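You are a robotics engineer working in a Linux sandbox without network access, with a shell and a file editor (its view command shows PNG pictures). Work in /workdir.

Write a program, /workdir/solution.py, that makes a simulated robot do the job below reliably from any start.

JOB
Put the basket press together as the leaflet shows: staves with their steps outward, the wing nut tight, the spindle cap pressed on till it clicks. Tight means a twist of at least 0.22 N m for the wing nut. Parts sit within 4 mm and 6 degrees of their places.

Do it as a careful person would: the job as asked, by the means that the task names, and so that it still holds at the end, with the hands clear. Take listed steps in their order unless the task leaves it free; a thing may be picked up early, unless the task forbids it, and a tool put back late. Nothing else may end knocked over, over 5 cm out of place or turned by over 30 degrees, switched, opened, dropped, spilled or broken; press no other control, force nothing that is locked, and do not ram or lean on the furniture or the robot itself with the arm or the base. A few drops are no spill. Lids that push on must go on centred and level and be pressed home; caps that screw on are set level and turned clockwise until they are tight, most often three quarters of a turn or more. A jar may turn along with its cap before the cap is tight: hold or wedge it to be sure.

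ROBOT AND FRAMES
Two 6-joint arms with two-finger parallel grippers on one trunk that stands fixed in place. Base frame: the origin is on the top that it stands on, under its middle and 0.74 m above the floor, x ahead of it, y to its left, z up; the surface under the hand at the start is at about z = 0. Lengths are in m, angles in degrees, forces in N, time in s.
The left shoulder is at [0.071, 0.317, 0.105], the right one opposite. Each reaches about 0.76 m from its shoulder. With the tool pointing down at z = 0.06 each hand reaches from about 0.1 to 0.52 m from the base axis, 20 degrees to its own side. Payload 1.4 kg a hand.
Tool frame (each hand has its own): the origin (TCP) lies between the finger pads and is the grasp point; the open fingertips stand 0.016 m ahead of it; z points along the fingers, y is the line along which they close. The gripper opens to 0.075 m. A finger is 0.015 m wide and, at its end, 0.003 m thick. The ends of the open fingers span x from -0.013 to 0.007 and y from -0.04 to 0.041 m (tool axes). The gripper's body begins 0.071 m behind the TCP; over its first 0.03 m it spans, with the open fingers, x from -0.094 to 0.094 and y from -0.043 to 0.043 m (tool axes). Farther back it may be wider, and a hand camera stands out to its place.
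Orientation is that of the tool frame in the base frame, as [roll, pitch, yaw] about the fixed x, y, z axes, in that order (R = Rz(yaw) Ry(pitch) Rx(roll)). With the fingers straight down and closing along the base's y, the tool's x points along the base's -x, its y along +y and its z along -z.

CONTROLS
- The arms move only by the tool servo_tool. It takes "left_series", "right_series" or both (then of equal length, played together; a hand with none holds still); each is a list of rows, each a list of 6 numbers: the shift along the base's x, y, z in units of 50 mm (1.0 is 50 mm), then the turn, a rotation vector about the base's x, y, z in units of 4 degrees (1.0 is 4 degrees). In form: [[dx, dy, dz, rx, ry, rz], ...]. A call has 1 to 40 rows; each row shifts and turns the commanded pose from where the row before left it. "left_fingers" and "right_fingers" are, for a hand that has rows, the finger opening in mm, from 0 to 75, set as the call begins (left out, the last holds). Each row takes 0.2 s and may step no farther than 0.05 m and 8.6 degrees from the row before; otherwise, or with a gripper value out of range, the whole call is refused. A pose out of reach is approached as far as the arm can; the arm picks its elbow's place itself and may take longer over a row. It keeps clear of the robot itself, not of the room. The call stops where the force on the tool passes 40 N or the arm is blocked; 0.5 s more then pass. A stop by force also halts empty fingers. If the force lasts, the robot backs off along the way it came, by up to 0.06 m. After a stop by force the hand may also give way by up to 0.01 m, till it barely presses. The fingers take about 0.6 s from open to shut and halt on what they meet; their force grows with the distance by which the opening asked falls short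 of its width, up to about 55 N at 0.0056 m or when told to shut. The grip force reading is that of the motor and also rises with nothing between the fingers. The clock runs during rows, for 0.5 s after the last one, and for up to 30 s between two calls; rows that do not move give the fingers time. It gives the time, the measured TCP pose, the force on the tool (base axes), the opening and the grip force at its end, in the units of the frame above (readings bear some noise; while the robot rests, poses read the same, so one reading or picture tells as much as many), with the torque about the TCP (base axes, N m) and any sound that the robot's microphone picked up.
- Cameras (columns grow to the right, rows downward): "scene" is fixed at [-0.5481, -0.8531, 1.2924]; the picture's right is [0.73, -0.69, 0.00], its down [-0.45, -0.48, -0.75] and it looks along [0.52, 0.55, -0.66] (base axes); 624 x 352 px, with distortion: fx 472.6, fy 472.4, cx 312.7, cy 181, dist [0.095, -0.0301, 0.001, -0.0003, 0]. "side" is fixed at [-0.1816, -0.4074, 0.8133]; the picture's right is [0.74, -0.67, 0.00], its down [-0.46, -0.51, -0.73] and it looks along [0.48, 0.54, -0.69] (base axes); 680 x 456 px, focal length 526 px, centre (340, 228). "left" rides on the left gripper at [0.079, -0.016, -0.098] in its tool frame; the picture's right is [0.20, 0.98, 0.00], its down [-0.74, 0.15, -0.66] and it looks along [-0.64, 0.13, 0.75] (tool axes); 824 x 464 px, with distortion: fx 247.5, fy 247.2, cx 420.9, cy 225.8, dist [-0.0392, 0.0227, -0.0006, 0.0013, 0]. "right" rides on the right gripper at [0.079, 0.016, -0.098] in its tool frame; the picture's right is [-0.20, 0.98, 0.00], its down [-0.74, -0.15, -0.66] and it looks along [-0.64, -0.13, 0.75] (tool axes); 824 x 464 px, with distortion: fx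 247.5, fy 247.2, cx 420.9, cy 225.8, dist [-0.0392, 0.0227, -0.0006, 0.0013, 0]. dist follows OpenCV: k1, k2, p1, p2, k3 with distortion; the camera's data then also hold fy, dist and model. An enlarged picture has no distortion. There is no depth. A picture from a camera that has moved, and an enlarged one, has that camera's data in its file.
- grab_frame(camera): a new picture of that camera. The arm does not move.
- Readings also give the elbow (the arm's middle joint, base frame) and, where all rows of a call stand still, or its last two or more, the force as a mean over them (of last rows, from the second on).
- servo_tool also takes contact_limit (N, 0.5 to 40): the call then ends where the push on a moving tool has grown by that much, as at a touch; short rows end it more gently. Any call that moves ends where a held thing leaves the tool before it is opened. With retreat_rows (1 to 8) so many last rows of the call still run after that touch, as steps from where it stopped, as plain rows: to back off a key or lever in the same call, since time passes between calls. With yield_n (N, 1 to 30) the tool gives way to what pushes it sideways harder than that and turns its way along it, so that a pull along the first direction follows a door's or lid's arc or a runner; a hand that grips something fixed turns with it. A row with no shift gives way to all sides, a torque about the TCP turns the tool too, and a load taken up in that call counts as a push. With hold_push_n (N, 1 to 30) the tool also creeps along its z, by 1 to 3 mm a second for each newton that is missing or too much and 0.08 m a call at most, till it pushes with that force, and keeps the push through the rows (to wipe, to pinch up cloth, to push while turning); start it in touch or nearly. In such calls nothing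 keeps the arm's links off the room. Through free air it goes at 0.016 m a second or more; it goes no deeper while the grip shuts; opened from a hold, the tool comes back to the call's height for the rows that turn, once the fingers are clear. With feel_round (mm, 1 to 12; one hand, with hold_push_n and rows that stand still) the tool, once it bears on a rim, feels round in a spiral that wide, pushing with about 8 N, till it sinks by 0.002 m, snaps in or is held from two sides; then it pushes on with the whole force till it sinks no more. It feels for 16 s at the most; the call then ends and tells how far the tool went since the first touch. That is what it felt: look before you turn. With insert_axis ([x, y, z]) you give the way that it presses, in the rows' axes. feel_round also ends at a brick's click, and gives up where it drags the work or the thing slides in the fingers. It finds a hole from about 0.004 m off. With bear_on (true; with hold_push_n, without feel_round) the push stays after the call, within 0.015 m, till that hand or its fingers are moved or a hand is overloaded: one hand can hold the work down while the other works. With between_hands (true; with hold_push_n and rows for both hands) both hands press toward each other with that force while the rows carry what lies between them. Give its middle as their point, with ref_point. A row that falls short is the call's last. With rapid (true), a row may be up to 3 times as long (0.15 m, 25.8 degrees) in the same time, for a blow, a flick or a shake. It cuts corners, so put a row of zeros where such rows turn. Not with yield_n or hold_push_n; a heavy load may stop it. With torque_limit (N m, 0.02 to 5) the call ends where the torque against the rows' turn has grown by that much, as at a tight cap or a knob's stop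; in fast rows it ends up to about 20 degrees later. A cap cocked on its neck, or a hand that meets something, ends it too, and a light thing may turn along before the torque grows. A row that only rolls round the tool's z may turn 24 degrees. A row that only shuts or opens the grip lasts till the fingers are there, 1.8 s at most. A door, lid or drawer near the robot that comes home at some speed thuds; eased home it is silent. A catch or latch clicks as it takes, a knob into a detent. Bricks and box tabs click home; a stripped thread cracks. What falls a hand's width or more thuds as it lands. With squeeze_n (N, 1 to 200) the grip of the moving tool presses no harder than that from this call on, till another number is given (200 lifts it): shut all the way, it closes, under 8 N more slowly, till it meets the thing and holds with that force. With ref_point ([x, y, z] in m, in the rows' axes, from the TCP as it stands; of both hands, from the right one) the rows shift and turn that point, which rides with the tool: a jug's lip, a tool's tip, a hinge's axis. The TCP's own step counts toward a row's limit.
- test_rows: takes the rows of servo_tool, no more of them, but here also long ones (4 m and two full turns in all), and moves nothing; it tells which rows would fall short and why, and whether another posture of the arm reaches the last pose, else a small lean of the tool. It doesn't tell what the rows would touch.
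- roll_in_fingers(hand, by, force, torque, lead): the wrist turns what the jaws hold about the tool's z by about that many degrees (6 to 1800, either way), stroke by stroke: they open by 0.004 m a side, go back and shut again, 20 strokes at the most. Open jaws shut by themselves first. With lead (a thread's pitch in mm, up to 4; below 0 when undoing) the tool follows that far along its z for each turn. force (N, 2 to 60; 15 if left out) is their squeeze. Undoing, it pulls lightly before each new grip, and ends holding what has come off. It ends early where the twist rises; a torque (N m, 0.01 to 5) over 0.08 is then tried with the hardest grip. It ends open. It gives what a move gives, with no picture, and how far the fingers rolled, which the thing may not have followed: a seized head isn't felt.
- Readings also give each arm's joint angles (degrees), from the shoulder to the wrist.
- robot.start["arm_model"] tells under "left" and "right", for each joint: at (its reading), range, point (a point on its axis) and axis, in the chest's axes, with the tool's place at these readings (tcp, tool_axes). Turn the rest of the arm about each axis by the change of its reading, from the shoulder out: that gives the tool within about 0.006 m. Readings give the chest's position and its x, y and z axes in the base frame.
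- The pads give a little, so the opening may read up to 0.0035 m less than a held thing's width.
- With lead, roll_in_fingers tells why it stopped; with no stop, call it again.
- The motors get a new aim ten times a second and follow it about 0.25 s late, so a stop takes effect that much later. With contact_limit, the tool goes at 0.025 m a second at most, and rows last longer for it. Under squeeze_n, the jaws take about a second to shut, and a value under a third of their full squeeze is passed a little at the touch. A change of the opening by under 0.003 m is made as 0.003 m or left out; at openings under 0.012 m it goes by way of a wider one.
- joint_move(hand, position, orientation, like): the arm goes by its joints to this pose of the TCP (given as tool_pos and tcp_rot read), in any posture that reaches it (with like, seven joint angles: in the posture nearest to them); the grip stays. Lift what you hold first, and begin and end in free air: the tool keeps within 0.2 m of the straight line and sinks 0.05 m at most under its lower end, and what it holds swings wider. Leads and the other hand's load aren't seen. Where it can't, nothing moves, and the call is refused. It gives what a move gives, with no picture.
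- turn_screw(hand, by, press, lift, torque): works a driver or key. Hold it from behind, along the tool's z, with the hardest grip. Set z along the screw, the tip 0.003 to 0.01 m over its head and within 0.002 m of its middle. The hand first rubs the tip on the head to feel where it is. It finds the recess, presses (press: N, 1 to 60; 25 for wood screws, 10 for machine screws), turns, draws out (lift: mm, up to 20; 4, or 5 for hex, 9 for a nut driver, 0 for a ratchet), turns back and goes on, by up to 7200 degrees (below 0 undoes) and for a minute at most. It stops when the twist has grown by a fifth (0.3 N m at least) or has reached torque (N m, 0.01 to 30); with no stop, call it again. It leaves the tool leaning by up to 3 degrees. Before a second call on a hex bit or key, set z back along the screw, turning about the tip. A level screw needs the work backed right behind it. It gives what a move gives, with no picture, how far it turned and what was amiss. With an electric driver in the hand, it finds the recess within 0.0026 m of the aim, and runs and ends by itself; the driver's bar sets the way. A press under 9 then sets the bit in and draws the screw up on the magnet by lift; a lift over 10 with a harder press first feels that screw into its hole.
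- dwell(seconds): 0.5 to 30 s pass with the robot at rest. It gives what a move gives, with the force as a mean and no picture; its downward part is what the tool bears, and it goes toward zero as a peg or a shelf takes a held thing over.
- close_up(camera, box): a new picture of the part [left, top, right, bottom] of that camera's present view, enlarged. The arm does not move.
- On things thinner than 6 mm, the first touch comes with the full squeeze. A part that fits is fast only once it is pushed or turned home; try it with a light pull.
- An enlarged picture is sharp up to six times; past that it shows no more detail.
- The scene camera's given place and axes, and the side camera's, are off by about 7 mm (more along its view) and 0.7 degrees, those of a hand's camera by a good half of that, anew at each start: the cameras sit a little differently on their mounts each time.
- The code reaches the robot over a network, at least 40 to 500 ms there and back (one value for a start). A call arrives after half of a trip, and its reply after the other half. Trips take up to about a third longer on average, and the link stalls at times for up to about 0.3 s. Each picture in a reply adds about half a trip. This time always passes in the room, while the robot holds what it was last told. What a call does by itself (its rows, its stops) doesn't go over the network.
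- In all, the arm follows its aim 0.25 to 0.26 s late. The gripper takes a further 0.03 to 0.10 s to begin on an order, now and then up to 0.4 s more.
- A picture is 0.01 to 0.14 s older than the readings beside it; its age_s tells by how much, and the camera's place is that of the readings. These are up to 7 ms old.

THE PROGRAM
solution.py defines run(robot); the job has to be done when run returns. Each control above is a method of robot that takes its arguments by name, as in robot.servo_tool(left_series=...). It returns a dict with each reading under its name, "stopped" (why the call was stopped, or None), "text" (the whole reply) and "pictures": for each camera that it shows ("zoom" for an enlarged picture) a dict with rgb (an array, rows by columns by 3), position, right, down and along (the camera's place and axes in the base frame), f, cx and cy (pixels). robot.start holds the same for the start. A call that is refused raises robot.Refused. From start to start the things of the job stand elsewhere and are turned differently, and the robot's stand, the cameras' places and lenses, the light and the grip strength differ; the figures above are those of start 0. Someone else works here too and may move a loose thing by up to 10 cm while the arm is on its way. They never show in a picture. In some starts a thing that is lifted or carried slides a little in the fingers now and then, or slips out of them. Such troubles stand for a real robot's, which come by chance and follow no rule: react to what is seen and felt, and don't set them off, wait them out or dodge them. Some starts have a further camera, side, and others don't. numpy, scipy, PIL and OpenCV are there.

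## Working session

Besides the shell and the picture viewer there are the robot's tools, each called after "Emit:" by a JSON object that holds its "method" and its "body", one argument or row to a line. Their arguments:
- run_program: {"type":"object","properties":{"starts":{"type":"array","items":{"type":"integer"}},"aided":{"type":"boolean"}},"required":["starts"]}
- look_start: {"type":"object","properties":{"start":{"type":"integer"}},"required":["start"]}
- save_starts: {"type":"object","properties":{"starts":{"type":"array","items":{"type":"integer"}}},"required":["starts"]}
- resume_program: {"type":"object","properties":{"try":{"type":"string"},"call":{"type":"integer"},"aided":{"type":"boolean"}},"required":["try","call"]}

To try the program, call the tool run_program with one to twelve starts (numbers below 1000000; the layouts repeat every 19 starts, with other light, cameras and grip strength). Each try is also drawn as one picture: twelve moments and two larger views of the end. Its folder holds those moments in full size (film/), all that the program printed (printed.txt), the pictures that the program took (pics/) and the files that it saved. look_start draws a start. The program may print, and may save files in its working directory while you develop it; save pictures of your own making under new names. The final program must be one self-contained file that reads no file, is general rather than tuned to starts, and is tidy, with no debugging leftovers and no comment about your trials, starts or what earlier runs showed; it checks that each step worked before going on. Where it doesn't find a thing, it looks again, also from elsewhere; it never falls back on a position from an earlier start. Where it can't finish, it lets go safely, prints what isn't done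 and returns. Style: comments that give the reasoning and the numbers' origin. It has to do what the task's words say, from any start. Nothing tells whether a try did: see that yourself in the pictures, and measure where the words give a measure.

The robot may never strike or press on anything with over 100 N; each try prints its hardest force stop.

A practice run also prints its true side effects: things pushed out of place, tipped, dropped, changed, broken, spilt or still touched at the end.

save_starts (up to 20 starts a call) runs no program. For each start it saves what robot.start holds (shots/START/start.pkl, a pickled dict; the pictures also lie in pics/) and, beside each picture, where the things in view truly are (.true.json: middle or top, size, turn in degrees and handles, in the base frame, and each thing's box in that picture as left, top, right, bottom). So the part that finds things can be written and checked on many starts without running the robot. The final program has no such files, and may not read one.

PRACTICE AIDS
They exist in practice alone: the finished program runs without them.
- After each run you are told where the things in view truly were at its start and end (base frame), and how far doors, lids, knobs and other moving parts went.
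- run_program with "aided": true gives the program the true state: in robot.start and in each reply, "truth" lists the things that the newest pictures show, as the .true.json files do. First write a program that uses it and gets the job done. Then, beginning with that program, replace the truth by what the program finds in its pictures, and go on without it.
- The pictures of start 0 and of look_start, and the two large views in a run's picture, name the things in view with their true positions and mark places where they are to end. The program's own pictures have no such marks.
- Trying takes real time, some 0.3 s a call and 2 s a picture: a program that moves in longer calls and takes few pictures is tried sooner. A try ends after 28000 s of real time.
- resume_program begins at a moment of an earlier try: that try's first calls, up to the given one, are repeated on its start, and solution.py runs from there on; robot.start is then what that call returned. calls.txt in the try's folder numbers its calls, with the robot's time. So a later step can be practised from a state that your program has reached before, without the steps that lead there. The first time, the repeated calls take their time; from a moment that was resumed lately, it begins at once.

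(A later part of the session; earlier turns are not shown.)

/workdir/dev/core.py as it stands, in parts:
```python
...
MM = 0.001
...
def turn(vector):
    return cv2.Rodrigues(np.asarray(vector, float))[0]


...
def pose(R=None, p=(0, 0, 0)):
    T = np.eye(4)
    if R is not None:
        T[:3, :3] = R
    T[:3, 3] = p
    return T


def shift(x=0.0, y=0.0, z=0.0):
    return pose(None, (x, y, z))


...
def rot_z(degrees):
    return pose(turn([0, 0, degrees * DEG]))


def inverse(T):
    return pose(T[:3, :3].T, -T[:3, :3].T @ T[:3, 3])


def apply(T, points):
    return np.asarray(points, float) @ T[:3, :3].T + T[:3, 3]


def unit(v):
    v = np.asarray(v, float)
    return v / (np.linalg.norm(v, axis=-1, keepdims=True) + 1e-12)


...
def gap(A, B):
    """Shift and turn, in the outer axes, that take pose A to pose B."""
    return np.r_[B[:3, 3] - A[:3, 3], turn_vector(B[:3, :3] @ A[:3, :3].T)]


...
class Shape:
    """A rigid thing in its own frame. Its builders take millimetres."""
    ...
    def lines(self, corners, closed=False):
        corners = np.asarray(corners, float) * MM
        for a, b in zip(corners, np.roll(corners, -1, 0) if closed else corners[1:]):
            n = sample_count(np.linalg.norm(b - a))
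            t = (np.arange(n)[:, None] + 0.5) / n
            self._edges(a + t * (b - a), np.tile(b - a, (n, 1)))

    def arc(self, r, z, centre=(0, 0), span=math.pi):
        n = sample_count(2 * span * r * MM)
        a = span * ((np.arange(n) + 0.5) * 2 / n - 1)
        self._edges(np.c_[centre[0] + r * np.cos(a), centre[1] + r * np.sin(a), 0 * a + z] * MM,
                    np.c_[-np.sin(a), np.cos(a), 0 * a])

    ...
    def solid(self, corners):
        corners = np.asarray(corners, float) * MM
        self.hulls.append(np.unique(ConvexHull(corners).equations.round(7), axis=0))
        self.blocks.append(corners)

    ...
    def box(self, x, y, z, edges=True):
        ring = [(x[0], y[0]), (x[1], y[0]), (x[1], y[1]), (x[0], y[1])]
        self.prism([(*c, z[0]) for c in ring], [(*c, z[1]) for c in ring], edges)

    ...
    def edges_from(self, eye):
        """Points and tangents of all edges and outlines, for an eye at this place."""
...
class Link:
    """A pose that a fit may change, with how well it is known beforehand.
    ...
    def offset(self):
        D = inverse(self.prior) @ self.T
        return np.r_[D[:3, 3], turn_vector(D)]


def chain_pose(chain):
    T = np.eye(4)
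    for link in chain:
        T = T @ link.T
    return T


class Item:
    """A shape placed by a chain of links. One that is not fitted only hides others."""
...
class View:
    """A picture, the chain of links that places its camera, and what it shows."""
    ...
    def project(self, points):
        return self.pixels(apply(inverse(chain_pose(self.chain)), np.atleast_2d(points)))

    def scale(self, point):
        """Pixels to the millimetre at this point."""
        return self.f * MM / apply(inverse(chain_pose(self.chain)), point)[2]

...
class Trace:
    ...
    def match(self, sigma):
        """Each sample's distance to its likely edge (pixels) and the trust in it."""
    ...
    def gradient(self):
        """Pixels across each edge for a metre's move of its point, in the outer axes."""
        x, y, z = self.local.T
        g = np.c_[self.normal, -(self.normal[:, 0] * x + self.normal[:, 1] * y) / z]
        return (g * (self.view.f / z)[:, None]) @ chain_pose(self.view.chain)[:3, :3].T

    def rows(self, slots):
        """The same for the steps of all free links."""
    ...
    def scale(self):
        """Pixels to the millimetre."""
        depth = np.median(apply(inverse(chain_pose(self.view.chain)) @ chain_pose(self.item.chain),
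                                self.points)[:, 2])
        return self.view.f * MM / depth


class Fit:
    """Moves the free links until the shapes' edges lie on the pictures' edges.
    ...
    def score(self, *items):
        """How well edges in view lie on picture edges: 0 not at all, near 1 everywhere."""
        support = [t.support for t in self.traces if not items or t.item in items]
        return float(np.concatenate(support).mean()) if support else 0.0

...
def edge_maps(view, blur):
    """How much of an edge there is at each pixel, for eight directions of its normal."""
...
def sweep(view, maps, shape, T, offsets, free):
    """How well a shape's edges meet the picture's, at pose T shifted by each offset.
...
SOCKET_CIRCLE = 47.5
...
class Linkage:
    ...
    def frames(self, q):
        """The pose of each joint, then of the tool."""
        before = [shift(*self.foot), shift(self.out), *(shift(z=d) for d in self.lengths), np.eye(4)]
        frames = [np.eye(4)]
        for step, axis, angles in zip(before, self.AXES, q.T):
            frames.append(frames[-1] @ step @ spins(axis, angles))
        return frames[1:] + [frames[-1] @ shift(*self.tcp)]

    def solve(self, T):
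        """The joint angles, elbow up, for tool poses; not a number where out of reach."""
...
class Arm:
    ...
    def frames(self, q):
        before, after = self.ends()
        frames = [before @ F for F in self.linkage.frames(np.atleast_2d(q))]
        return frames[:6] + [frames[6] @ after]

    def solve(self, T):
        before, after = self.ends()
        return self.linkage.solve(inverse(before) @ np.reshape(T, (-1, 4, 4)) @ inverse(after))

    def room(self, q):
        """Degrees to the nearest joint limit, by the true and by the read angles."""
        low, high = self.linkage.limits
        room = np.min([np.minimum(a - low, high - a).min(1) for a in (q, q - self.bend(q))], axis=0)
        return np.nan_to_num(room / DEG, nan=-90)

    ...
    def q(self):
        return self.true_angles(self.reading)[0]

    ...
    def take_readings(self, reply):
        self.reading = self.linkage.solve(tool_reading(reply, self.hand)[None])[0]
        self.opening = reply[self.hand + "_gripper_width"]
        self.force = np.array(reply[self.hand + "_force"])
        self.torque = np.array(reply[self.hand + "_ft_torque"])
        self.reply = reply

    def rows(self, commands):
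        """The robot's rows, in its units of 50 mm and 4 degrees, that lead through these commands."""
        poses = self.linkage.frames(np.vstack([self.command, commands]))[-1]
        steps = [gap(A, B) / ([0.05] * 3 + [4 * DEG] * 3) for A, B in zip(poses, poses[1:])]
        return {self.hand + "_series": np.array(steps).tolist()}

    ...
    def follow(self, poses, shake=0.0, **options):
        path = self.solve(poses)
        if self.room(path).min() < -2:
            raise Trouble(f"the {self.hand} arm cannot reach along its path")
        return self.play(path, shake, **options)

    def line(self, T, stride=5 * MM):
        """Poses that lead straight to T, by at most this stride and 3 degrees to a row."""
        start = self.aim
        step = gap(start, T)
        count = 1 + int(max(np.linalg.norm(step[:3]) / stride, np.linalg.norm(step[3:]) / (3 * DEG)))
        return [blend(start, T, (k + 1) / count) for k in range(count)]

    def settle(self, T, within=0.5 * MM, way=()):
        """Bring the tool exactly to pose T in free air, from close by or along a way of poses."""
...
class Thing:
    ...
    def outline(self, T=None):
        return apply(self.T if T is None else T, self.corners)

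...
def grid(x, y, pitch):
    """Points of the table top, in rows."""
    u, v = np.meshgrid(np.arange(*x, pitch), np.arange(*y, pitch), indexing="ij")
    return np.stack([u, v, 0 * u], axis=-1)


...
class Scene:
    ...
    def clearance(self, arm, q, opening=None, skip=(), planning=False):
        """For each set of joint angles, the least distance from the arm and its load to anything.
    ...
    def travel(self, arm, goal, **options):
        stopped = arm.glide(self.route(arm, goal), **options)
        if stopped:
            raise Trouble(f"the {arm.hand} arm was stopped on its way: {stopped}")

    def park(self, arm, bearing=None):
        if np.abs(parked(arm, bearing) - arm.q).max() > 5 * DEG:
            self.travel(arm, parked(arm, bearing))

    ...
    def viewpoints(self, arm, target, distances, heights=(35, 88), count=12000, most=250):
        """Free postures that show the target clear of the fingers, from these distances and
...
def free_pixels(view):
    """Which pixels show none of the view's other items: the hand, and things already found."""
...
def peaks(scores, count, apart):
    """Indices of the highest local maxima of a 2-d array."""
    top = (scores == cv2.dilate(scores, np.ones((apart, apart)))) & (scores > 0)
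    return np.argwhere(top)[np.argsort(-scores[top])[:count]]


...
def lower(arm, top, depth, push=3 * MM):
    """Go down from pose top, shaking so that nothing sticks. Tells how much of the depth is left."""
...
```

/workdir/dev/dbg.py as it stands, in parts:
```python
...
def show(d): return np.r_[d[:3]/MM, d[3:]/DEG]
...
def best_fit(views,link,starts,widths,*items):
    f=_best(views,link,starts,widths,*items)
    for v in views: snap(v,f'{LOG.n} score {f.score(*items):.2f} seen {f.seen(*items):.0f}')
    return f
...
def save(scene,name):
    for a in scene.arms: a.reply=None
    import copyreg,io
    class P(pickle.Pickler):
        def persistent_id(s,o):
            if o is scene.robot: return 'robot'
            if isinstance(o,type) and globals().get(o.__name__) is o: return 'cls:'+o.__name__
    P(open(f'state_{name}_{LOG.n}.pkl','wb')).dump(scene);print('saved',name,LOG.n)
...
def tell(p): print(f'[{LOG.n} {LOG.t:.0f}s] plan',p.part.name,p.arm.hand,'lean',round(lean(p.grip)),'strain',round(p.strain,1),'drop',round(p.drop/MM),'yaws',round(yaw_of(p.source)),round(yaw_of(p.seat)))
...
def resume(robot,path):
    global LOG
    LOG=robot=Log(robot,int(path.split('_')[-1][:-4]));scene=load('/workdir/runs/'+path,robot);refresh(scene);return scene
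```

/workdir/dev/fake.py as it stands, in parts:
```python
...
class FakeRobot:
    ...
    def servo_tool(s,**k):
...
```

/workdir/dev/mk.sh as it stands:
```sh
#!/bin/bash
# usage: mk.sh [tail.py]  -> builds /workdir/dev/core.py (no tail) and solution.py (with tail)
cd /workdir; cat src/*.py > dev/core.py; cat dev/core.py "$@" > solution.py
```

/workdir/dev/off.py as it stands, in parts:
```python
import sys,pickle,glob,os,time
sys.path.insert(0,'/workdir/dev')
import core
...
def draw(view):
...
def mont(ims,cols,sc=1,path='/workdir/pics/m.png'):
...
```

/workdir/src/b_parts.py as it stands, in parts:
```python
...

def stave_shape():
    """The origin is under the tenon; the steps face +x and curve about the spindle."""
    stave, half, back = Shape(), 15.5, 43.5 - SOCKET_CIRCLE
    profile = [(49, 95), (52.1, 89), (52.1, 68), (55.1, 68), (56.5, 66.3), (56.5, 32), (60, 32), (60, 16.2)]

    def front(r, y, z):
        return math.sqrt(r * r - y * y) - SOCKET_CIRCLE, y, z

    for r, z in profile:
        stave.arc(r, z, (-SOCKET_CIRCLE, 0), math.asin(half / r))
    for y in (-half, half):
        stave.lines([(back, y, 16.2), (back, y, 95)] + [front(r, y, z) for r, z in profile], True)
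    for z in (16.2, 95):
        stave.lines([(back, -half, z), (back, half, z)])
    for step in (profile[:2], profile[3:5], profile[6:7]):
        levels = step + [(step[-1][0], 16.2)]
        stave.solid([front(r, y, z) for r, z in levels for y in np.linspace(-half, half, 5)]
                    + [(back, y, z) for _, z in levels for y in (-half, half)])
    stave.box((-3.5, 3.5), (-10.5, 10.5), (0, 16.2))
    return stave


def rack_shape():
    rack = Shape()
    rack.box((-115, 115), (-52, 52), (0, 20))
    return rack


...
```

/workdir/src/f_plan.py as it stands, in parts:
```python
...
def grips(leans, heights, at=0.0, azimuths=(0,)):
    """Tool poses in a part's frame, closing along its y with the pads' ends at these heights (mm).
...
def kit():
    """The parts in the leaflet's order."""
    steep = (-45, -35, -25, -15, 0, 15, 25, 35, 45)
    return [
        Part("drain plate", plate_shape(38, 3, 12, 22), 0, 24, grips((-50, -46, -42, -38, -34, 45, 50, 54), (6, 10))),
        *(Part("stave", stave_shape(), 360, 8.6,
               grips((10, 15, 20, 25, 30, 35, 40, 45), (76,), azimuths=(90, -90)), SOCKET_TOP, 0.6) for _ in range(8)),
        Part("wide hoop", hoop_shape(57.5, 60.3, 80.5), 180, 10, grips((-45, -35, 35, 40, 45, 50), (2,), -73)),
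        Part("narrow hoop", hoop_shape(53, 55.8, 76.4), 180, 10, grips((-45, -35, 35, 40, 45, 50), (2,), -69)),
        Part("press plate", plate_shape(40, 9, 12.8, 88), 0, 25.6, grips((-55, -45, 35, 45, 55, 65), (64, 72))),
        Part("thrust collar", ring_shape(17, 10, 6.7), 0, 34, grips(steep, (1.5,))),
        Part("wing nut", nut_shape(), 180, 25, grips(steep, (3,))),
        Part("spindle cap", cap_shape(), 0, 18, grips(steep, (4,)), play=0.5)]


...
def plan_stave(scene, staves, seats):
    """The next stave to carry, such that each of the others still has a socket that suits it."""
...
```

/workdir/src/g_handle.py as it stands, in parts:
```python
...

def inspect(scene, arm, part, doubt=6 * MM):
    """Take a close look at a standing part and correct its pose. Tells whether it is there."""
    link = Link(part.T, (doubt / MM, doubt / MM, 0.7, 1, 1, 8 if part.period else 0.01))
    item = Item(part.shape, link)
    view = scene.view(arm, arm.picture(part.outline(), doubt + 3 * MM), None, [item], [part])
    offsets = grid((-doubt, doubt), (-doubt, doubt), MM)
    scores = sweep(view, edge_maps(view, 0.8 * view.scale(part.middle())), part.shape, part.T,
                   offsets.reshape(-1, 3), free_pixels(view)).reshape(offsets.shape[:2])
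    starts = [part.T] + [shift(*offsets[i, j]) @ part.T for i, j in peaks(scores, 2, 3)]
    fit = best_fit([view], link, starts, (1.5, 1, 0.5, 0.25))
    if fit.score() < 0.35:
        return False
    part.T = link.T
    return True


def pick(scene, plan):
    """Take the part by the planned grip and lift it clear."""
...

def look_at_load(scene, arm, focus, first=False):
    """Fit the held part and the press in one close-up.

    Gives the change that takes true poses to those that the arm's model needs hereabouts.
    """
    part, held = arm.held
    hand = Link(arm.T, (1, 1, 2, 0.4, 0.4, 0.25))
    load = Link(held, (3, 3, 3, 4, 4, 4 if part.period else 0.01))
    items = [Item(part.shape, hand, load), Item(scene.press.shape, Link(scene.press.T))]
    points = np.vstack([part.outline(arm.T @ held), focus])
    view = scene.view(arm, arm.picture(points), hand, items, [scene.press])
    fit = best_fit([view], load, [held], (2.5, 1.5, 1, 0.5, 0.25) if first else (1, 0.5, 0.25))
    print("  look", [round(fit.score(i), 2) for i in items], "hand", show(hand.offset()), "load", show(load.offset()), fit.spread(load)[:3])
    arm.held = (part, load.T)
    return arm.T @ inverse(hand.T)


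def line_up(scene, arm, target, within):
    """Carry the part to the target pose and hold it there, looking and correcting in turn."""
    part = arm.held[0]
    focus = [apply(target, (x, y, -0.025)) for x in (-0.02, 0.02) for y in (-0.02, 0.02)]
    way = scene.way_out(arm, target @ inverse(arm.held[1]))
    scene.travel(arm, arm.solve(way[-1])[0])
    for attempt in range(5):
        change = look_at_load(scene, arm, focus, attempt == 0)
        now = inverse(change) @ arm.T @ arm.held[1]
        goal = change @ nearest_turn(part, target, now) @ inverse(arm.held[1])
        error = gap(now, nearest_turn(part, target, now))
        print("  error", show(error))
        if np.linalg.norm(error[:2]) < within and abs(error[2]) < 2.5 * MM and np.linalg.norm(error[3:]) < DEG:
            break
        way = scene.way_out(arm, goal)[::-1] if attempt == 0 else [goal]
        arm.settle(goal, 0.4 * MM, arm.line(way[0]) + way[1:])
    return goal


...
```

```bash
cd /workdir; python - <<'E'
import re
s=open('src/g_handle.py').read()
old=s[s.index('def look_at_load'):s.index('def line_up')]
new='''def look_at_load(scene, arm, focus):
    """Fit the held part and the press in one close-up.

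    Gives the change that takes true poses to those that the arm's model needs hereabouts.
    """
    part, held = arm.held
    hand = Link(arm.T, (1.5, 1.5, 2, 0.6, 0.6, 0.4))
    load = Link(held, (3, 3, 3, 4, 4, 4 if part.period else 0.01))
    carried, press = Item(part.shape, Link(arm.T), load), Item(scene.press.shape, Link(scene.press.T), fitted=False)
    picture = arm.picture(np.vstack([part.outline(arm.T @ held), focus]))
    view = scene.view(arm, picture, None, [carried, press], [scene.press])
    starts = [inverse(arm.T) @ shift(*d) @ arm.T @ held for d in slides(view, carried, 5 * MM)]
    first = best_fit([view], load, [held] + starts, (2, 1, 0.5, 0.25))
    carried.chain, carried.fitted, carried.margin, press.fitted = (hand, load), False, MM, True
    view = scene.view(arm, picture, hand, [carried, press], [scene.press])
    starts = [shift(*-d) @ arm.T for d in slides(view, press, 6 * MM)]
    second = best_fit([view], hand, [arm.T] + starts, (2, 1, 0.5, 0.25))
    print("  look", round(first.score(), 2), round(second.score(), 2), "hand", show(hand.offset()), "load", show(load.offset()))
    arm.held = (part, load.T)
    return arm.T @ inverse(hand.T)


'''
s=s.replace(old,new).replace("look_at_load(scene, arm, focus, attempt == 0)","look_at_load(scene, arm, focus)")
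s=s.replace('def inspect(','''def slides(view, item, doubt, count=2):
    """The shifts across the line of sight at which an item's edges best meet the picture's."""
    T, camera = chain_pose(item.chain), chain_pose(view.chain)
    offsets = grid((-doubt, doubt), (-doubt, doubt), doubt / 8) @ camera[:3, :3].T
    maps = edge_maps(view, doubt / 10 / MM * view.scale(T[:3, 3]))
    scores = sweep(view, maps, item.shape, T, offsets.reshape(-1, 3), free_pixels(view))
    return [offsets[i, j] for i, j in peaks(scores.reshape(offsets.shape[:2]), count, 3)]


def inspect(''')
open('src/g_handle.py','w').write(s)
s=open('src/b_parts.py').read()
s=s.replace("stave.box((-3.5, 3.5), (-10.5, 10.5), (0, 16.2))","stave.box((back, 3.2), (-10.5, 10.5), (0, 16.2))")
open('src/b_parts.py','w').write(s)
s=open('src/f_plan.py').read()
s=s.replace("grips((10, 15, 20, 25, 30, 35, 40, 45), (76,)","grips((10, 15, 20, 25, 30), (76,)")
open('src/f_plan.py','w').write(s)
E
cat > dev/e12.py <<'E'
def run(robot):
    scene=resume(robot,'014_start0/state_s1_123.pkl')
    plan=plan_stave(scene,scene.loose,scene.seats);tell(plan);pick(scene,plan)
    arm,part=plan.arm,plan.part;R=scene.right
    scene.plan=plan
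    # show it to the other camera
    hover=shift(z=part.entry+4*MM-plan.seat[2,3])@plan.seat
    line_up(scene,arm,hover,.5*MM)
    save(scene,'hover')
    V=[]
    ch=scene.viewpoints(R,hover[:3,3]+(0,0,.01),(.13,.2),(20,50),count=30000,most=600);print(len(ch))
    eyes=(R.frames(ch)[-1]@R.mount)[:,:3,3];d=unit(eyes-hover[:3,3]);taken=[]
    for k in range(4):
        i=np.argmin(d[:,2]) if not taken else np.argmax(cdist(d,d[taken]).min(1))
        taken.append(i)
        try: scene.travel(R,ch[i])
        except Trouble: continue
        pic=R.picture(np.vstack([part.outline(hover),apply(plan.seat,[(.03,.03,0),(-.03,-.03,0),(.03,-.03,0),(-.03,.03,0)])]));V.append((pic,R.T@R.mount,hover))
        pic=R.picture(apply(hover,[(0,0,-.02),(0,0,.03)]),.02);V.append((pic,R.T@R.mount,hover))
    V.append((arm.picture(apply(hover,[(0,0,-.02),(0,0,.03)]),.02),arm.T@arm.mount,hover))
    pickle.dump((V,scene.press.T),open('V.pkl','wb'))
    scene.park(R);save(scene,'hover')
E
dev/mk.sh dev/dbg.py dev/e12.py
```

```text
(no output)
```

Emit:
{"method": "resume_program", "body": {
  "try": "014_start0",
  "call": 123,
  "aided": true
}}

```text
start 0: the program crashed; ended at 380 s after 28 calls; force stops 0; side effects: pressoir stave3 is still touched; picture: runs/016_start0/film.png
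truly, at the start (base frame, m): drain plate middle [0.245, -0.156, 0.011], turned -74.0 degrees; beech stave middle [0.415, 0.46, 0.053], turned 80.0 degrees; beech stave middle [0.405, 0.399, 0.053], turned 80.0 degrees; beech stave middle [0.394, 0.337, 0.053], turned 80.0 degrees; beech stave middle [0.384, 0.276, 0.053], turned 80.0 degrees; beech stave middle [0.491, 0.447, 0.053], turned -100.0 degrees; beech stave middle [0.48, 0.386, 0.053], turned -100.0 degrees; beech stave middle [0.47, 0.325, 0.053], turned -100.0 degrees; beech stave middle [0.46, 0.264, 0.053], turned -100.0 degrees; wide hoop middle [0.225, 0.007, 0.007], turned -78.0 degrees; narrow hoop middle [0.404, -0.023, 0.007], turned -82.0 degrees; press plate middle [0.478, -0.221, 0.044], turned -120.0 degrees; thrust collar middle [0.322, 0.299, 0.005], turned -67.0 degrees; wing nut middle [0.24, 0.42, 0.013], turned -96.0 degrees; spindle cap middle [0.337, 0.44, 0.011], turned -69.0 degrees; tea light middle [0.41, -0.59, 0.028], turned 114.0 degrees
truly, at the end (base frame, m): drain plate middle [0.35, 0.15, 0.047], turned 89.0 degrees; beech stave middle [0.415, 0.46, 0.053], turned 80.0 degrees; beech stave middle [0.405, 0.399, 0.053], turned 80.0 degrees; beech stave middle [0.387, 0.185, 0.102], turned -45.0 degrees; beech stave middle [0.384, 0.276, 0.053], turned 80.0 degrees; beech stave middle [0.491, 0.447, 0.053], turned -100.0 degrees; beech stave middle [0.48, 0.386, 0.053], turned -100.0 degrees; beech stave middle [0.47, 0.325, 0.053], turned -100.0 degrees; beech stave middle [0.46, 0.264, 0.053], turned -100.0 degrees; wide hoop middle [0.225, 0.007, 0.007], turned -78.0 degrees; narrow hoop middle [0.404, -0.023, 0.007], turned -82.0 degrees; press plate middle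 [0.478, -0.221, 0.044], turned -120.0 degrees; thrust collar middle [0.322, 0.299, 0.005], turned -67.0 degrees; wing nut middle [0.24, 0.42, 0.013], turned -96.0 degrees; spindle cap middle [0.337, 0.44, 0.011], turned -69.0 degrees; stave holder middle [0.437, 0.362, 0.01], turned -100.0 degrees
[123 0s] plan stave left lean 30 strain 0.8 drop 0 yaws 167 42
  gripped stave 7.2 [-0.56 -0.5  -0.   -0.04  0.04 -0.13]
  look 0.58 0.62 hand [-0.77  1.6  -1.81 -0.34  0.08 -0.25] load [ 0.  0.  0. -0. -0. -0.]
  error [ -1.39  -4.72 -27.37  -0.28   0.09  -1.41]
  look 0.62 0.61 hand [-1.23  0.97 -1.61 -0.23  0.18 -0.02] load [ 0.  0.  0. -0. -0.  0.]
  error [ 1.67  0.11 -0.17 -0.26 -0.27  0.26]
  look 0.63 0.62 hand [-1.02  1.05 -1.38 -0.25  0.15 -0.07] load [ 0.  0.  0.  0. -0.  0.]
  error [ 0.6   0.2   0.3  -0.01  0.08  0.16]
  look 0.62 0.62 hand [-1.23  0.76 -1.73 -0.28  0.16 -0.03] load [ 0.  0.  0. -0. -0.  0.]
  error [-0.43  0.2   0.12 -0.04  0.1   0.08]
saved hover 151
0
Traceback (most recent call last):
  File "solution.py", line 1748, in run
    i=np.argmin(d[:,2]) if not taken else np.argmax(cdist(d,d[taken]).min(1))
      ~~~~~~~~~^^^^^^^^
ValueError: attempt to get argmin of an empty sequence
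```

```bash
cd /workdir; sed -i 's/carried.chain, carried.fitted, carried.margin, press.fitted = (hand, load), False, MM, True/carried.chain, carried.fitted, carried.margin, press.fitted = (hand, Link(load.T)), False, MM, True/' src/g_handle.py
cat > dev/e12.py <<'E'
def run(robot):
    scene=resume(robot,'016_start0/state_hover_151.pkl')
    arm,R=scene.left,scene.right;plan=scene.plan;part=plan.part
    hover=shift(z=part.entry+4*MM-plan.seat[2,3])@plan.seat
    look_at_load(scene,arm,[hover[:3,3]])
    V=[]
    V.append((arm.picture(apply(hover,[(0,0,-.02),(0,0,.03)]),.02),arm.T@arm.mount,arm.T@arm.held[1]))
    for yaw in (0,60,120,180,240,300):
        T=shift(.25,0.02,.08)@rot_z(yaw);q=arm.solve(T@inverse(arm.held[1]))
        if arm.room(q)[0]<3 or scene.clearance(arm,q)[0]<.02: continue
        try: scene.park(R);scene.travel(arm,q[0])
        except Trouble: continue
        T=arm.T@arm.held[1]
        ch=scene.viewpoints(R,T[:3,3]+(0,0,.01),(.12,.22),(5,50),count=30000,most=600);print(yaw,len(ch))
        if not len(ch): continue
        eyes=(R.frames(ch)[-1]@R.mount)[:,:3,3];d=unit(eyes-T[:3,3]);taken=[]
        for k in range(3):
            i=np.argmin(d[:,2]) if not taken else np.argmax(cdist(d,d[taken]).min(1))
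            taken.append(i)
            try: scene.travel(R,ch[i])
            except Trouble: continue
            pic=R.picture(apply(T,[(0,0,-.005),(0,0,.06)]),.02);V.append((pic,R.T@R.mount,T))
    pickle.dump((V,scene.press.T),open('V.pkl','wb'))
E
dev/mk.sh dev/dbg.py dev/e12.py; python - <<'E'
import sys;sys.path.insert(0,'/workdir/dev')
from off import *
s=load('/workdir/runs/016_start0/state_hover_151.pkl');print(s.plan.seat)
E
```

```text
[[ 0.75 -0.67  0.    0.39]
 [ 0.67  0.75  0.    0.17]
 [ 0.    0.    1.    0.04]
 [ 0.    0.    0.    1.  ]]
```

Emit:
{"method": "resume_program", "body": {
  "try": "016_start0",
  "call": 151,
  "aided": true
}}

```text
start 0: the program ran to its end; ended at 439 s after 27 calls; force stops 0; side effects: pressoir stave3 is still touched; picture: runs/017_start0/film.png
truly, at the start (base frame, m): drain plate middle [0.245, -0.156, 0.011], turned -74.0 degrees; beech stave middle [0.415, 0.46, 0.053], turned 80.0 degrees; beech stave middle [0.405, 0.399, 0.053], turned 80.0 degrees; beech stave middle [0.394, 0.337, 0.053], turned 80.0 degrees; beech stave middle [0.384, 0.276, 0.053], turned 80.0 degrees; beech stave middle [0.491, 0.447, 0.053], turned -100.0 degrees; beech stave middle [0.48, 0.386, 0.053], turned -100.0 degrees; beech stave middle [0.47, 0.325, 0.053], turned -100.0 degrees; beech stave middle [0.46, 0.264, 0.053], turned -100.0 degrees; wide hoop middle [0.225, 0.007, 0.007], turned -78.0 degrees; narrow hoop middle [0.404, -0.023, 0.007], turned -82.0 degrees; press plate middle [0.478, -0.221, 0.044], turned -120.0 degrees; thrust collar middle [0.322, 0.299, 0.005], turned -67.0 degrees; wing nut middle [0.24, 0.42, 0.013], turned -96.0 degrees; spindle cap middle [0.337, 0.44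, 0.011], turned -69.0 degrees; tea light middle [0.41, -0.59, 0.028], turned 114.0 degrees
truly, at the end (base frame, m): drain plate middle [0.35, 0.15, 0.047], turned 89.0 degrees; beech stave middle [0.415, 0.46, 0.053], turned 80.0 degrees; beech stave middle [0.405, 0.399, 0.053], turned 80.0 degrees; beech stave middle [0.252, 0.034, 0.13], turned -27.0 degrees; beech stave middle [0.384, 0.276, 0.053], turned 80.0 degrees; beech stave middle [0.491, 0.447, 0.053], turned -100.0 degrees; beech stave middle [0.48, 0.386, 0.053], turned -100.0 degrees; beech stave middle [0.47, 0.325, 0.053], turned -100.0 degrees; beech stave middle [0.46, 0.264, 0.053], turned -100.0 degrees; wide hoop middle [0.225, 0.007, 0.007], turned -78.0 degrees; narrow hoop middle [0.404, -0.023, 0.007], turned -82.0 degrees; press plate middle [0.478, -0.221, 0.044], turned -120.0 degrees; thrust collar middle [0.322, 0.299, 0.005], turned -67.0 degrees; wing nut middle [0.24, 0.42, 0.013], turned -96.0 degrees; spindle cap middle [0.337, 0.44, 0.011], turned -69.0 degrees; basket press leaflet middle [0.634, 0.117, 0.133], turned -94.0 degrees
  look 0.65 0.62 hand [-1.28  0.81 -1.75 -0.23  0.16 -0.01] load [-1.43 -1.2  -0.73 -0.55 -0.16  0.01]
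0 19
60 26
```

```bash
cd /workdir; python - <<'E'
import sys;sys.path.insert(0,'/workdir/dev')
from off import *
V,P=pickle.load(open('/workdir/runs/017_start0/V.pkl','rb'))
mont([v[0]['rgb'][:,:,::-1] for v in V],2,.9)
E
```

```text
(no output)
```

View /workdir/pics/m.png

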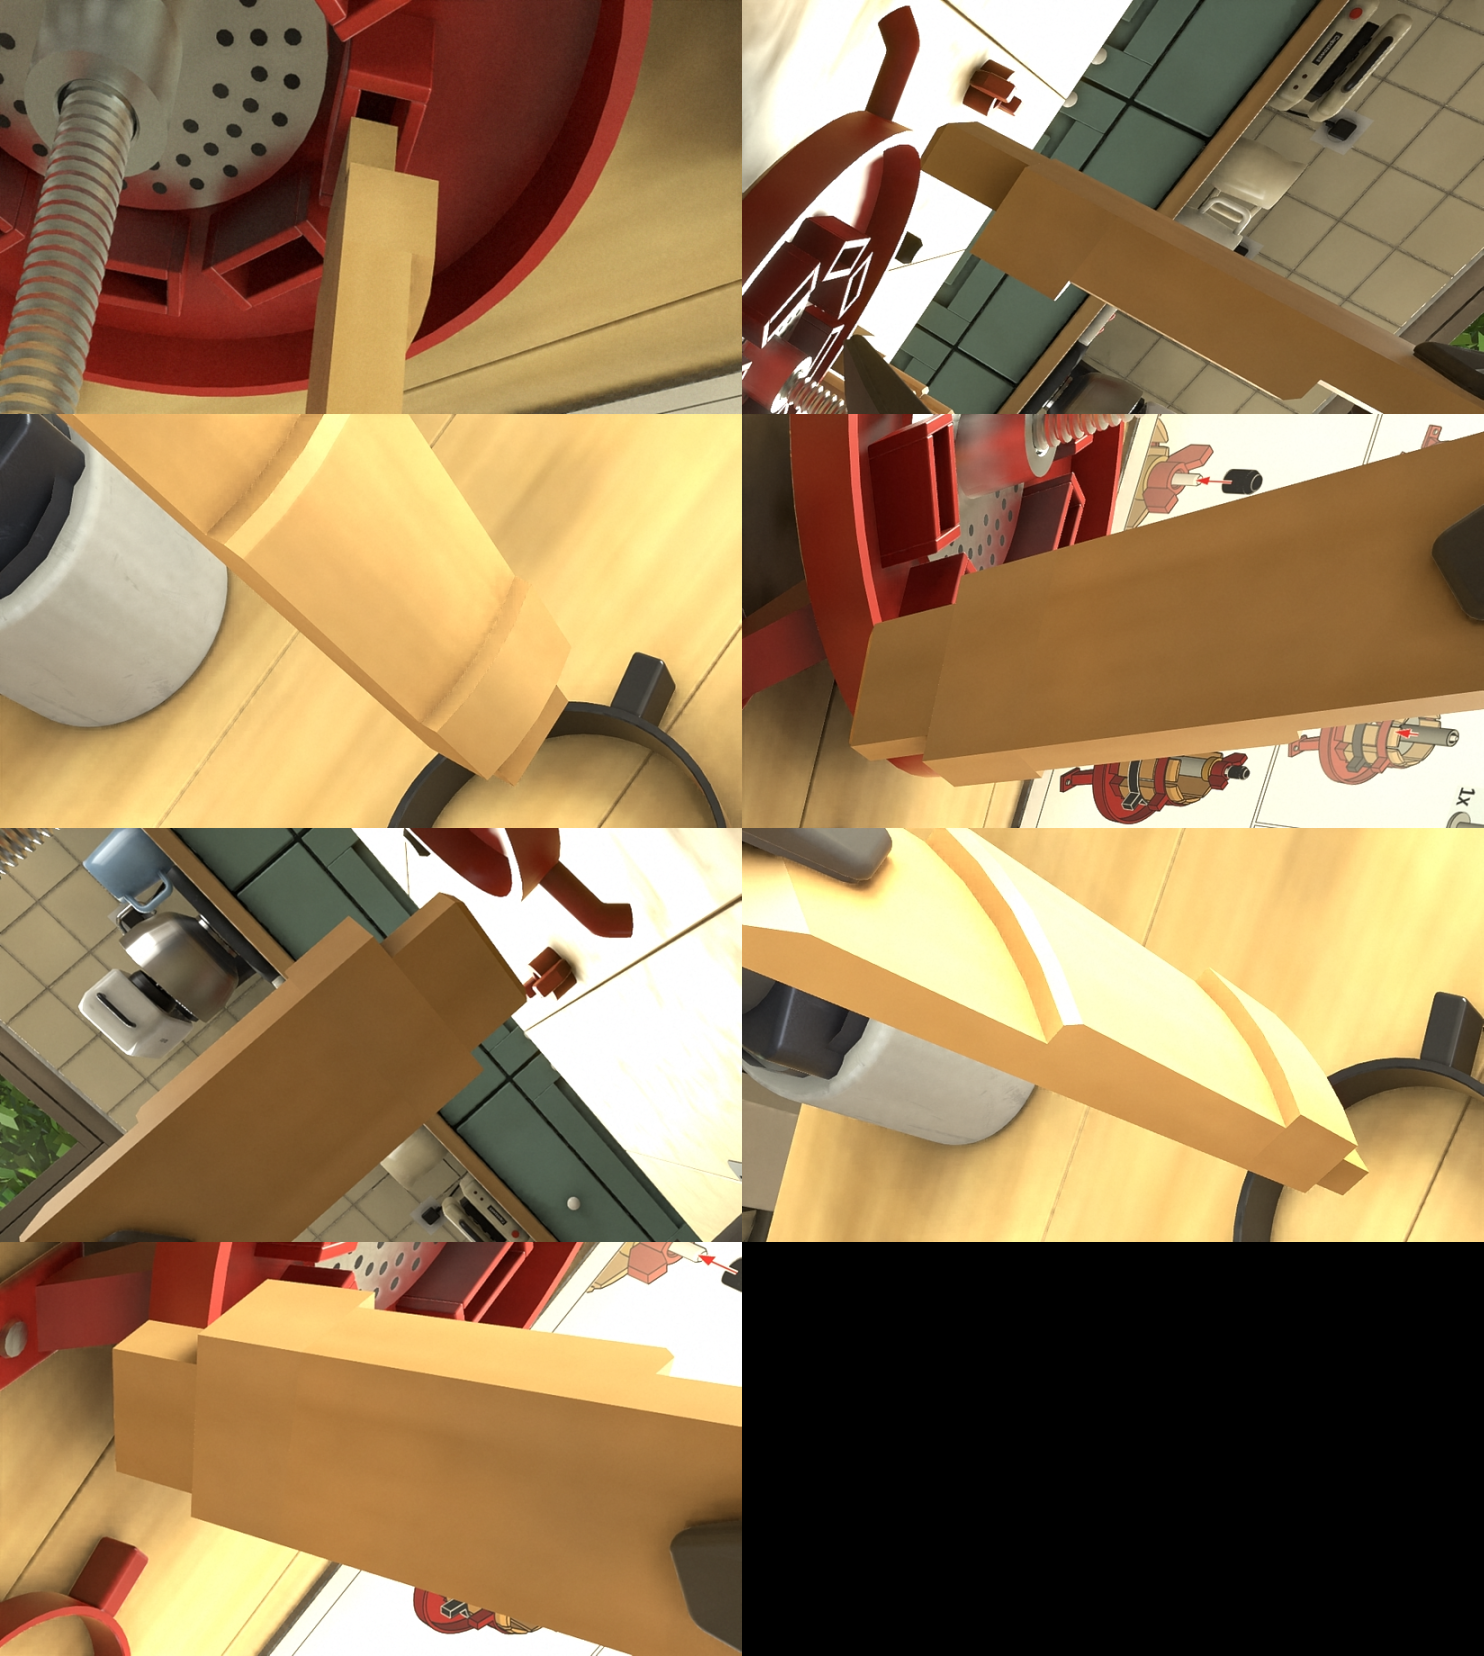

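```bash
cd /workdir; cat >> dev/off.py <<'E'
from scipy.spatial import cKDTree
def dimfit(views,items,fn,P,free,widths=(1,.7,.5,.35,.25,.2,.2),sd=1.5):
    p0=dict(P)
    for w in widths:
        s=fn(**P)
        for it in items: it.shape=s
        f=Fit(views,(w,));n=6*len(f.slots);N=n+len(free);H=np.zeros((N,N));b=np.zeros(N)
        for link,k in f.slots.items(): H[6*k:6*k+6,6*k:6*k+6]=link.weight;b[6*k:6*k+6]=-link.weight@link.offset()
        pert={}
        for j,k in enumerate(free):
            H[n+j,n+j]=sd**-2;b[n+j]=-(P[k]-p0[k])/sd**2;Q=dict(P);Q[k]+=1e-4;pert[k]=fn(**Q)
        for t in f.traces:
            away,trust=t.match(t.sigma);ww=trust*np.minimum(t.length,5)/20/t.sigma**2
            J=np.zeros((len(away),N));J[:,:n]=t.rows(f.slots);T=chain_pose(t.item.chain);eye=apply(inverse(T),chain_pose(t.view.chain)[:3,3])
            if t.item in items:
                base=t.item.shape.edges_from(eye)[0];idx=cKDTree(base).query(t.points)[1];g=t.gradient()@T[:3,:3]
                for j,k in enumerate(free):
                    q=pert[k].edges_from(eye)[0]
                    if len(q)==len(base): J[:,n+j]=(g*(q-base)[idx]).sum(1)/1e-4
            H+=J.T@(J*ww[:,None]);b+=J.T@(ww*away)
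        C=np.linalg.inv(H);d=C@b
        for link,k in f.slots.items(): link.T=link.T@pose(turn(d[6*k+3:6*k+6]),d[6*k:6*k+3])
        for j,k in enumerate(free): P[k]+=d[n+j]
    s=fn(**P)
    for it in items: it.shape=s
    print(', '.join(f'{k}={P[k]:.2f}({math.sqrt(C[n+j,n+j]):.2f})' for j,k in enumerate(free)))
    return Fit(views,(.2,))
E
cat > dev/s1.py <<'E'
from off import *
V,Pp=pickle.load(open('/workdir/runs/017_start0/V.pkl','rb'))
def st(half=15.5,back=-4,r1=52.1,r2=56.5,r3=60,z1=68,z2=32,z3=16.2,tb=-3.6,tf=3.4,tw=10.5,c=1.2,ch=1.5,z0=0,r2c=55.1,z1c=66.3):
    stave=Shape()
    profile = [(49, 95), (r1, 89), (r1, z1), (r2c, z1), (r2, z1c), (r2, z2), (r3, z2), (r3, z3)]
    def front(r, y, z): return math.sqrt(r * r - y * y) - SOCKET_CIRCLE, y, z
    for r, z in profile: stave.arc(r, z, (-SOCKET_CIRCLE, 0), math.asin(half / r))
    for y in (-half, half): stave.lines([(back, y, z3), (back, y, 95)] + [front(r, y, z) for r, z in profile], True)
    for z in (z3, 95): stave.lines([(back, -half, z), (back, half, z)])
    for step in (profile[:2], profile[3:5], profile[6:7]):
        levels = step + [(step[-1][0], z3)]
        stave.solid([front(r, y, z) for r, z in levels for y in np.linspace(-half, half, 5)]+ [(back, y, z) for _, z in levels for y in (-half, half)])
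    stave.box((tb,tf), (-tw,tw), (z0+ch, z3))
    ring=lambda d,z:[(tb+d,-tw+d,z),(tf-d,-tw+d,z),(tf-d,tw-d,z),(tb+d,tw-d,z)]
    stave.solid(ring(0,z0+ch)+ring(c,z0));stave.lines(ring(c,z0),True)
    for a,b in zip(ring(0,z0+ch),ring(c,z0)): stave.lines([a,b])
    return stave
views=[];items=[]
for pic,C,T in V:
    l=Link(T,(4,4,4,3,3,3));it=Item(st(),l);v=View(pic,[Link(C)],[it])
    f=best_fit([v],l,[shift(*d)@T for d in slides(v,it,.012,3)]+[T],(3,2,1,.5,.25));print(f.score(),show(l.offset()))
    views.append(v);items.append(it)
import inspect as I
P={k:v.default for k,v in I.signature(st).parameters.items()}
f=dimfit(views,items,st,P,['back','r1','r2','r3','z2','z3','tb','tf','tw','c','ch','z0','r2c','z1c'])
print(f.score())
ims=[]
for v,it in zip(views,items):
    u=v.project(apply(chain_pose(it.chain),(0,0,.008)))[0].astype(int);im=np.pad(draw(v),((200,200),(200,200),(0,0)));ims.append(im[u[1]+80:u[1]+320,u[0]+80:u[0]+320])
mont(ims,4,1.7)
E
cd dev; python s1.py
```

```text
0.5196898265227259 [-0.57  3.73 -3.14  2.68  0.49  0.43]
0.5678861686663031 [-0.07 -0.69  0.02 -0.34  0.53  0.64]
0.5022320476694592 [-0.96  1.12 -2.    0.34 -0.33  0.44]
0.6140761767524625 [-0.02 -0.73 -0.54 -0.22  1.77  0.48]
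0.6248736436718334 [-0.05 -0.95 -0.3  -0.1   1.27  0.17]
0.6768490932768415 [ 0.42  2.04 -1.96  0.65 -0.01  0.28]
0.6525492209684495 [ 0.66 -0.65 -1.23  0.83  0.13  0.33]
back=-3.84(0.37), r1=52.14(0.36), r2=56.66(0.35), r3=60.14(0.36), z2=32.14(0.14), z3=16.62(0.17), tb=-3.80(0.37), tf=4.14(0.38), tw=11.01(0.05), c=1.50(0.27), ch=1.29(0.16), z0=0.23(0.25), r2c=55.26(0.37), z1c=66.51(0.10)
0.6586693601753498
```

View /workdir/pics/m.png

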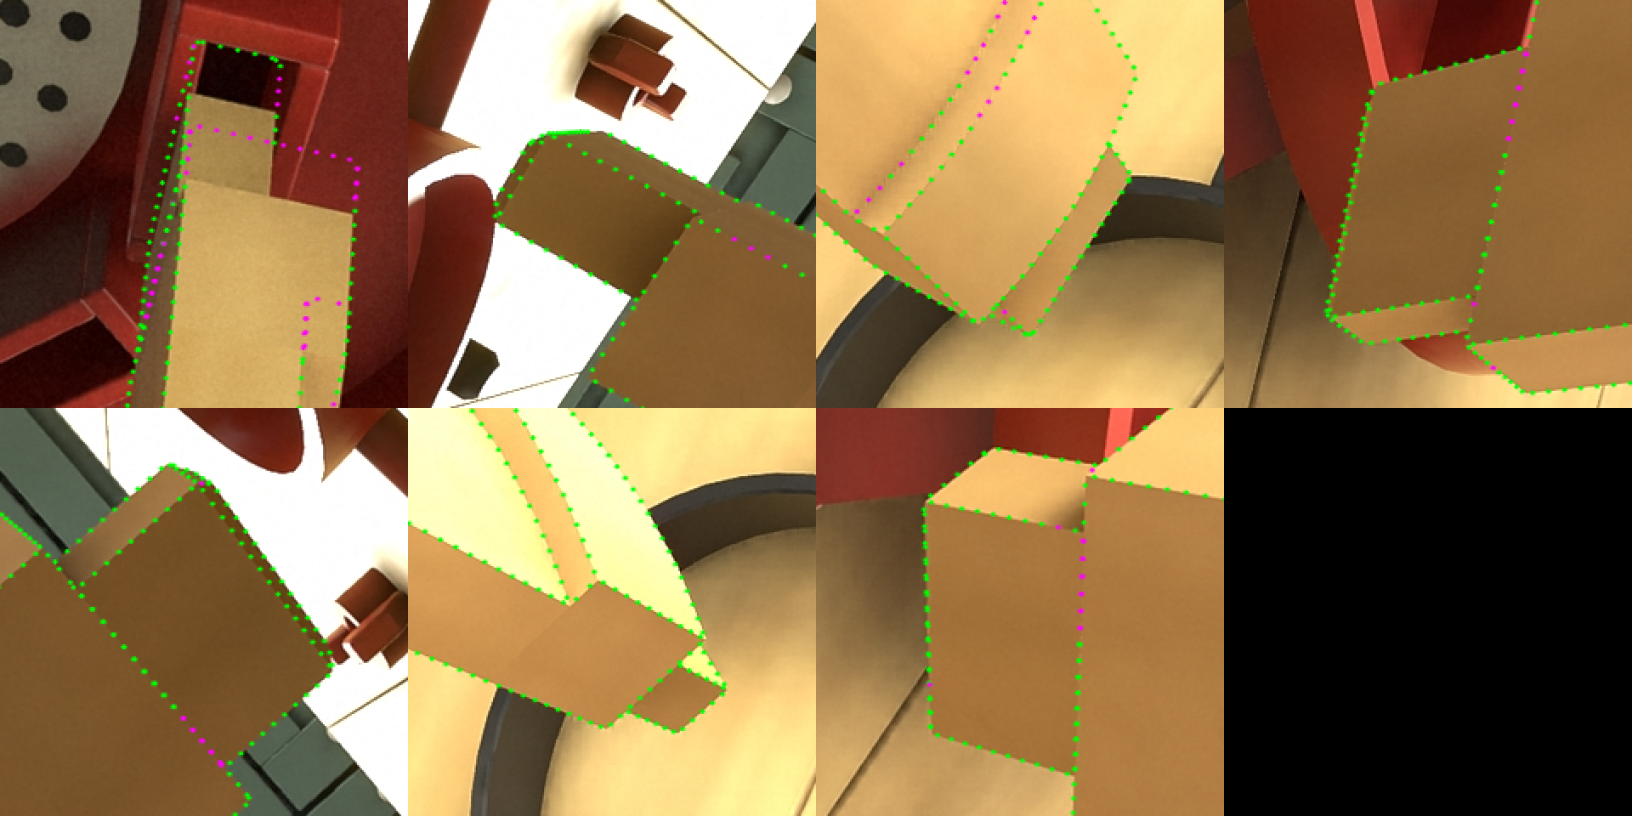

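```bash
cd /workdir; python - <<'E'
s=open('src/b_parts.py').read()
s=s.replace("stave.box((back, 3.2), (-10.5, 10.5), (0, 16.2))","stave.box((-4, 4), (-11, 11), (1.4, 16.4))\n    stave.solid([(x, y, z) for z, inset in ((0, 1.5), (1.4, 0)) for x in (inset - 4, 4 - inset)\n                 for y in (inset - 11, 11 - inset)])")
a=s.index('def stave_shape');b=s.index('def rack_shape')
s=s[:a]+s[a:b].replace('16.2','16.4')+s[b:]
open('src/b_parts.py','w').write(s)
E
cat > dev/e12.py <<'E'
def run(robot):
    scene=resume(robot,'016_start0/state_hover_151.pkl')
    arm,R=scene.left,scene.right;plan=scene.plan;part=plan.part
    hover=shift(z=part.entry+4*MM-plan.seat[2,3])@plan.seat
    focus = [apply(hover, (x, y, -0.025)) for x in (-0.02, 0.02) for y in (-0.02, 0.02)]
    def aim(off):
        for k in range(3):
            ch=look_at_load(scene,arm,focus);now=inverse(ch)@arm.T@arm.held[1];tg=hover@shift(*np.array(off)*MM)
            goal=ch@tg@inverse(arm.held[1]);e=show(gap(np.eye(4),inverse(hover)@now));print('   at',e)
            if np.linalg.norm(e[:2]-off)<.5 and abs(e[2])<1.5: break
            arm.settle(goal,.4*MM,arm.line(goal))
        return goal
    for mode,off in [('d',(0,0)),('d',(1.2,0)),('d',(0,1.2)),('d',(-1.2,-1.2)),('f',(0,0)),('f',(2.5,0)),('f',(0,-2.5)),('f',(-2.5,2.5))]:
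        print('== trial',mode,off,LOG.t)
        top=aim(off)
        if mode=='d': left=lower(arm,top,.020,.008)
        else:
            arm.follow([shift(z=-d*MM)@top for d in (2,4,4,4)],np.r_[1,1,1,0])
            r=LOG.servo_tool(left_series=[[0]*6]*5,hold_push_n=8,feel_round=4,insert_axis=[0,0,-1]);arm.take_readings(r);arm.command=arm.reading
        print('  result',show(gap(top,arm.T)),arm.force,LOG.t)
        ch=look_at_load(scene,arm,focus);print('   sits',show(gap(np.eye(4),inverse(plan.seat)@inverse(ch)@arm.T@arm.held[1])))
        arm.command=arm.reading;T=arm.T;up=top[2,3]-T[2,3]
        arm.settle(shift(z=up+.002)@T,1*MM,[shift(z=d)@T for d in np.linspace(0,up+.002,12)]);print('  out',show(gap(top,arm.T)),arm.force)
E
dev/mk.sh dev/dbg.py dev/e12.py
```

```text
(no output)
```

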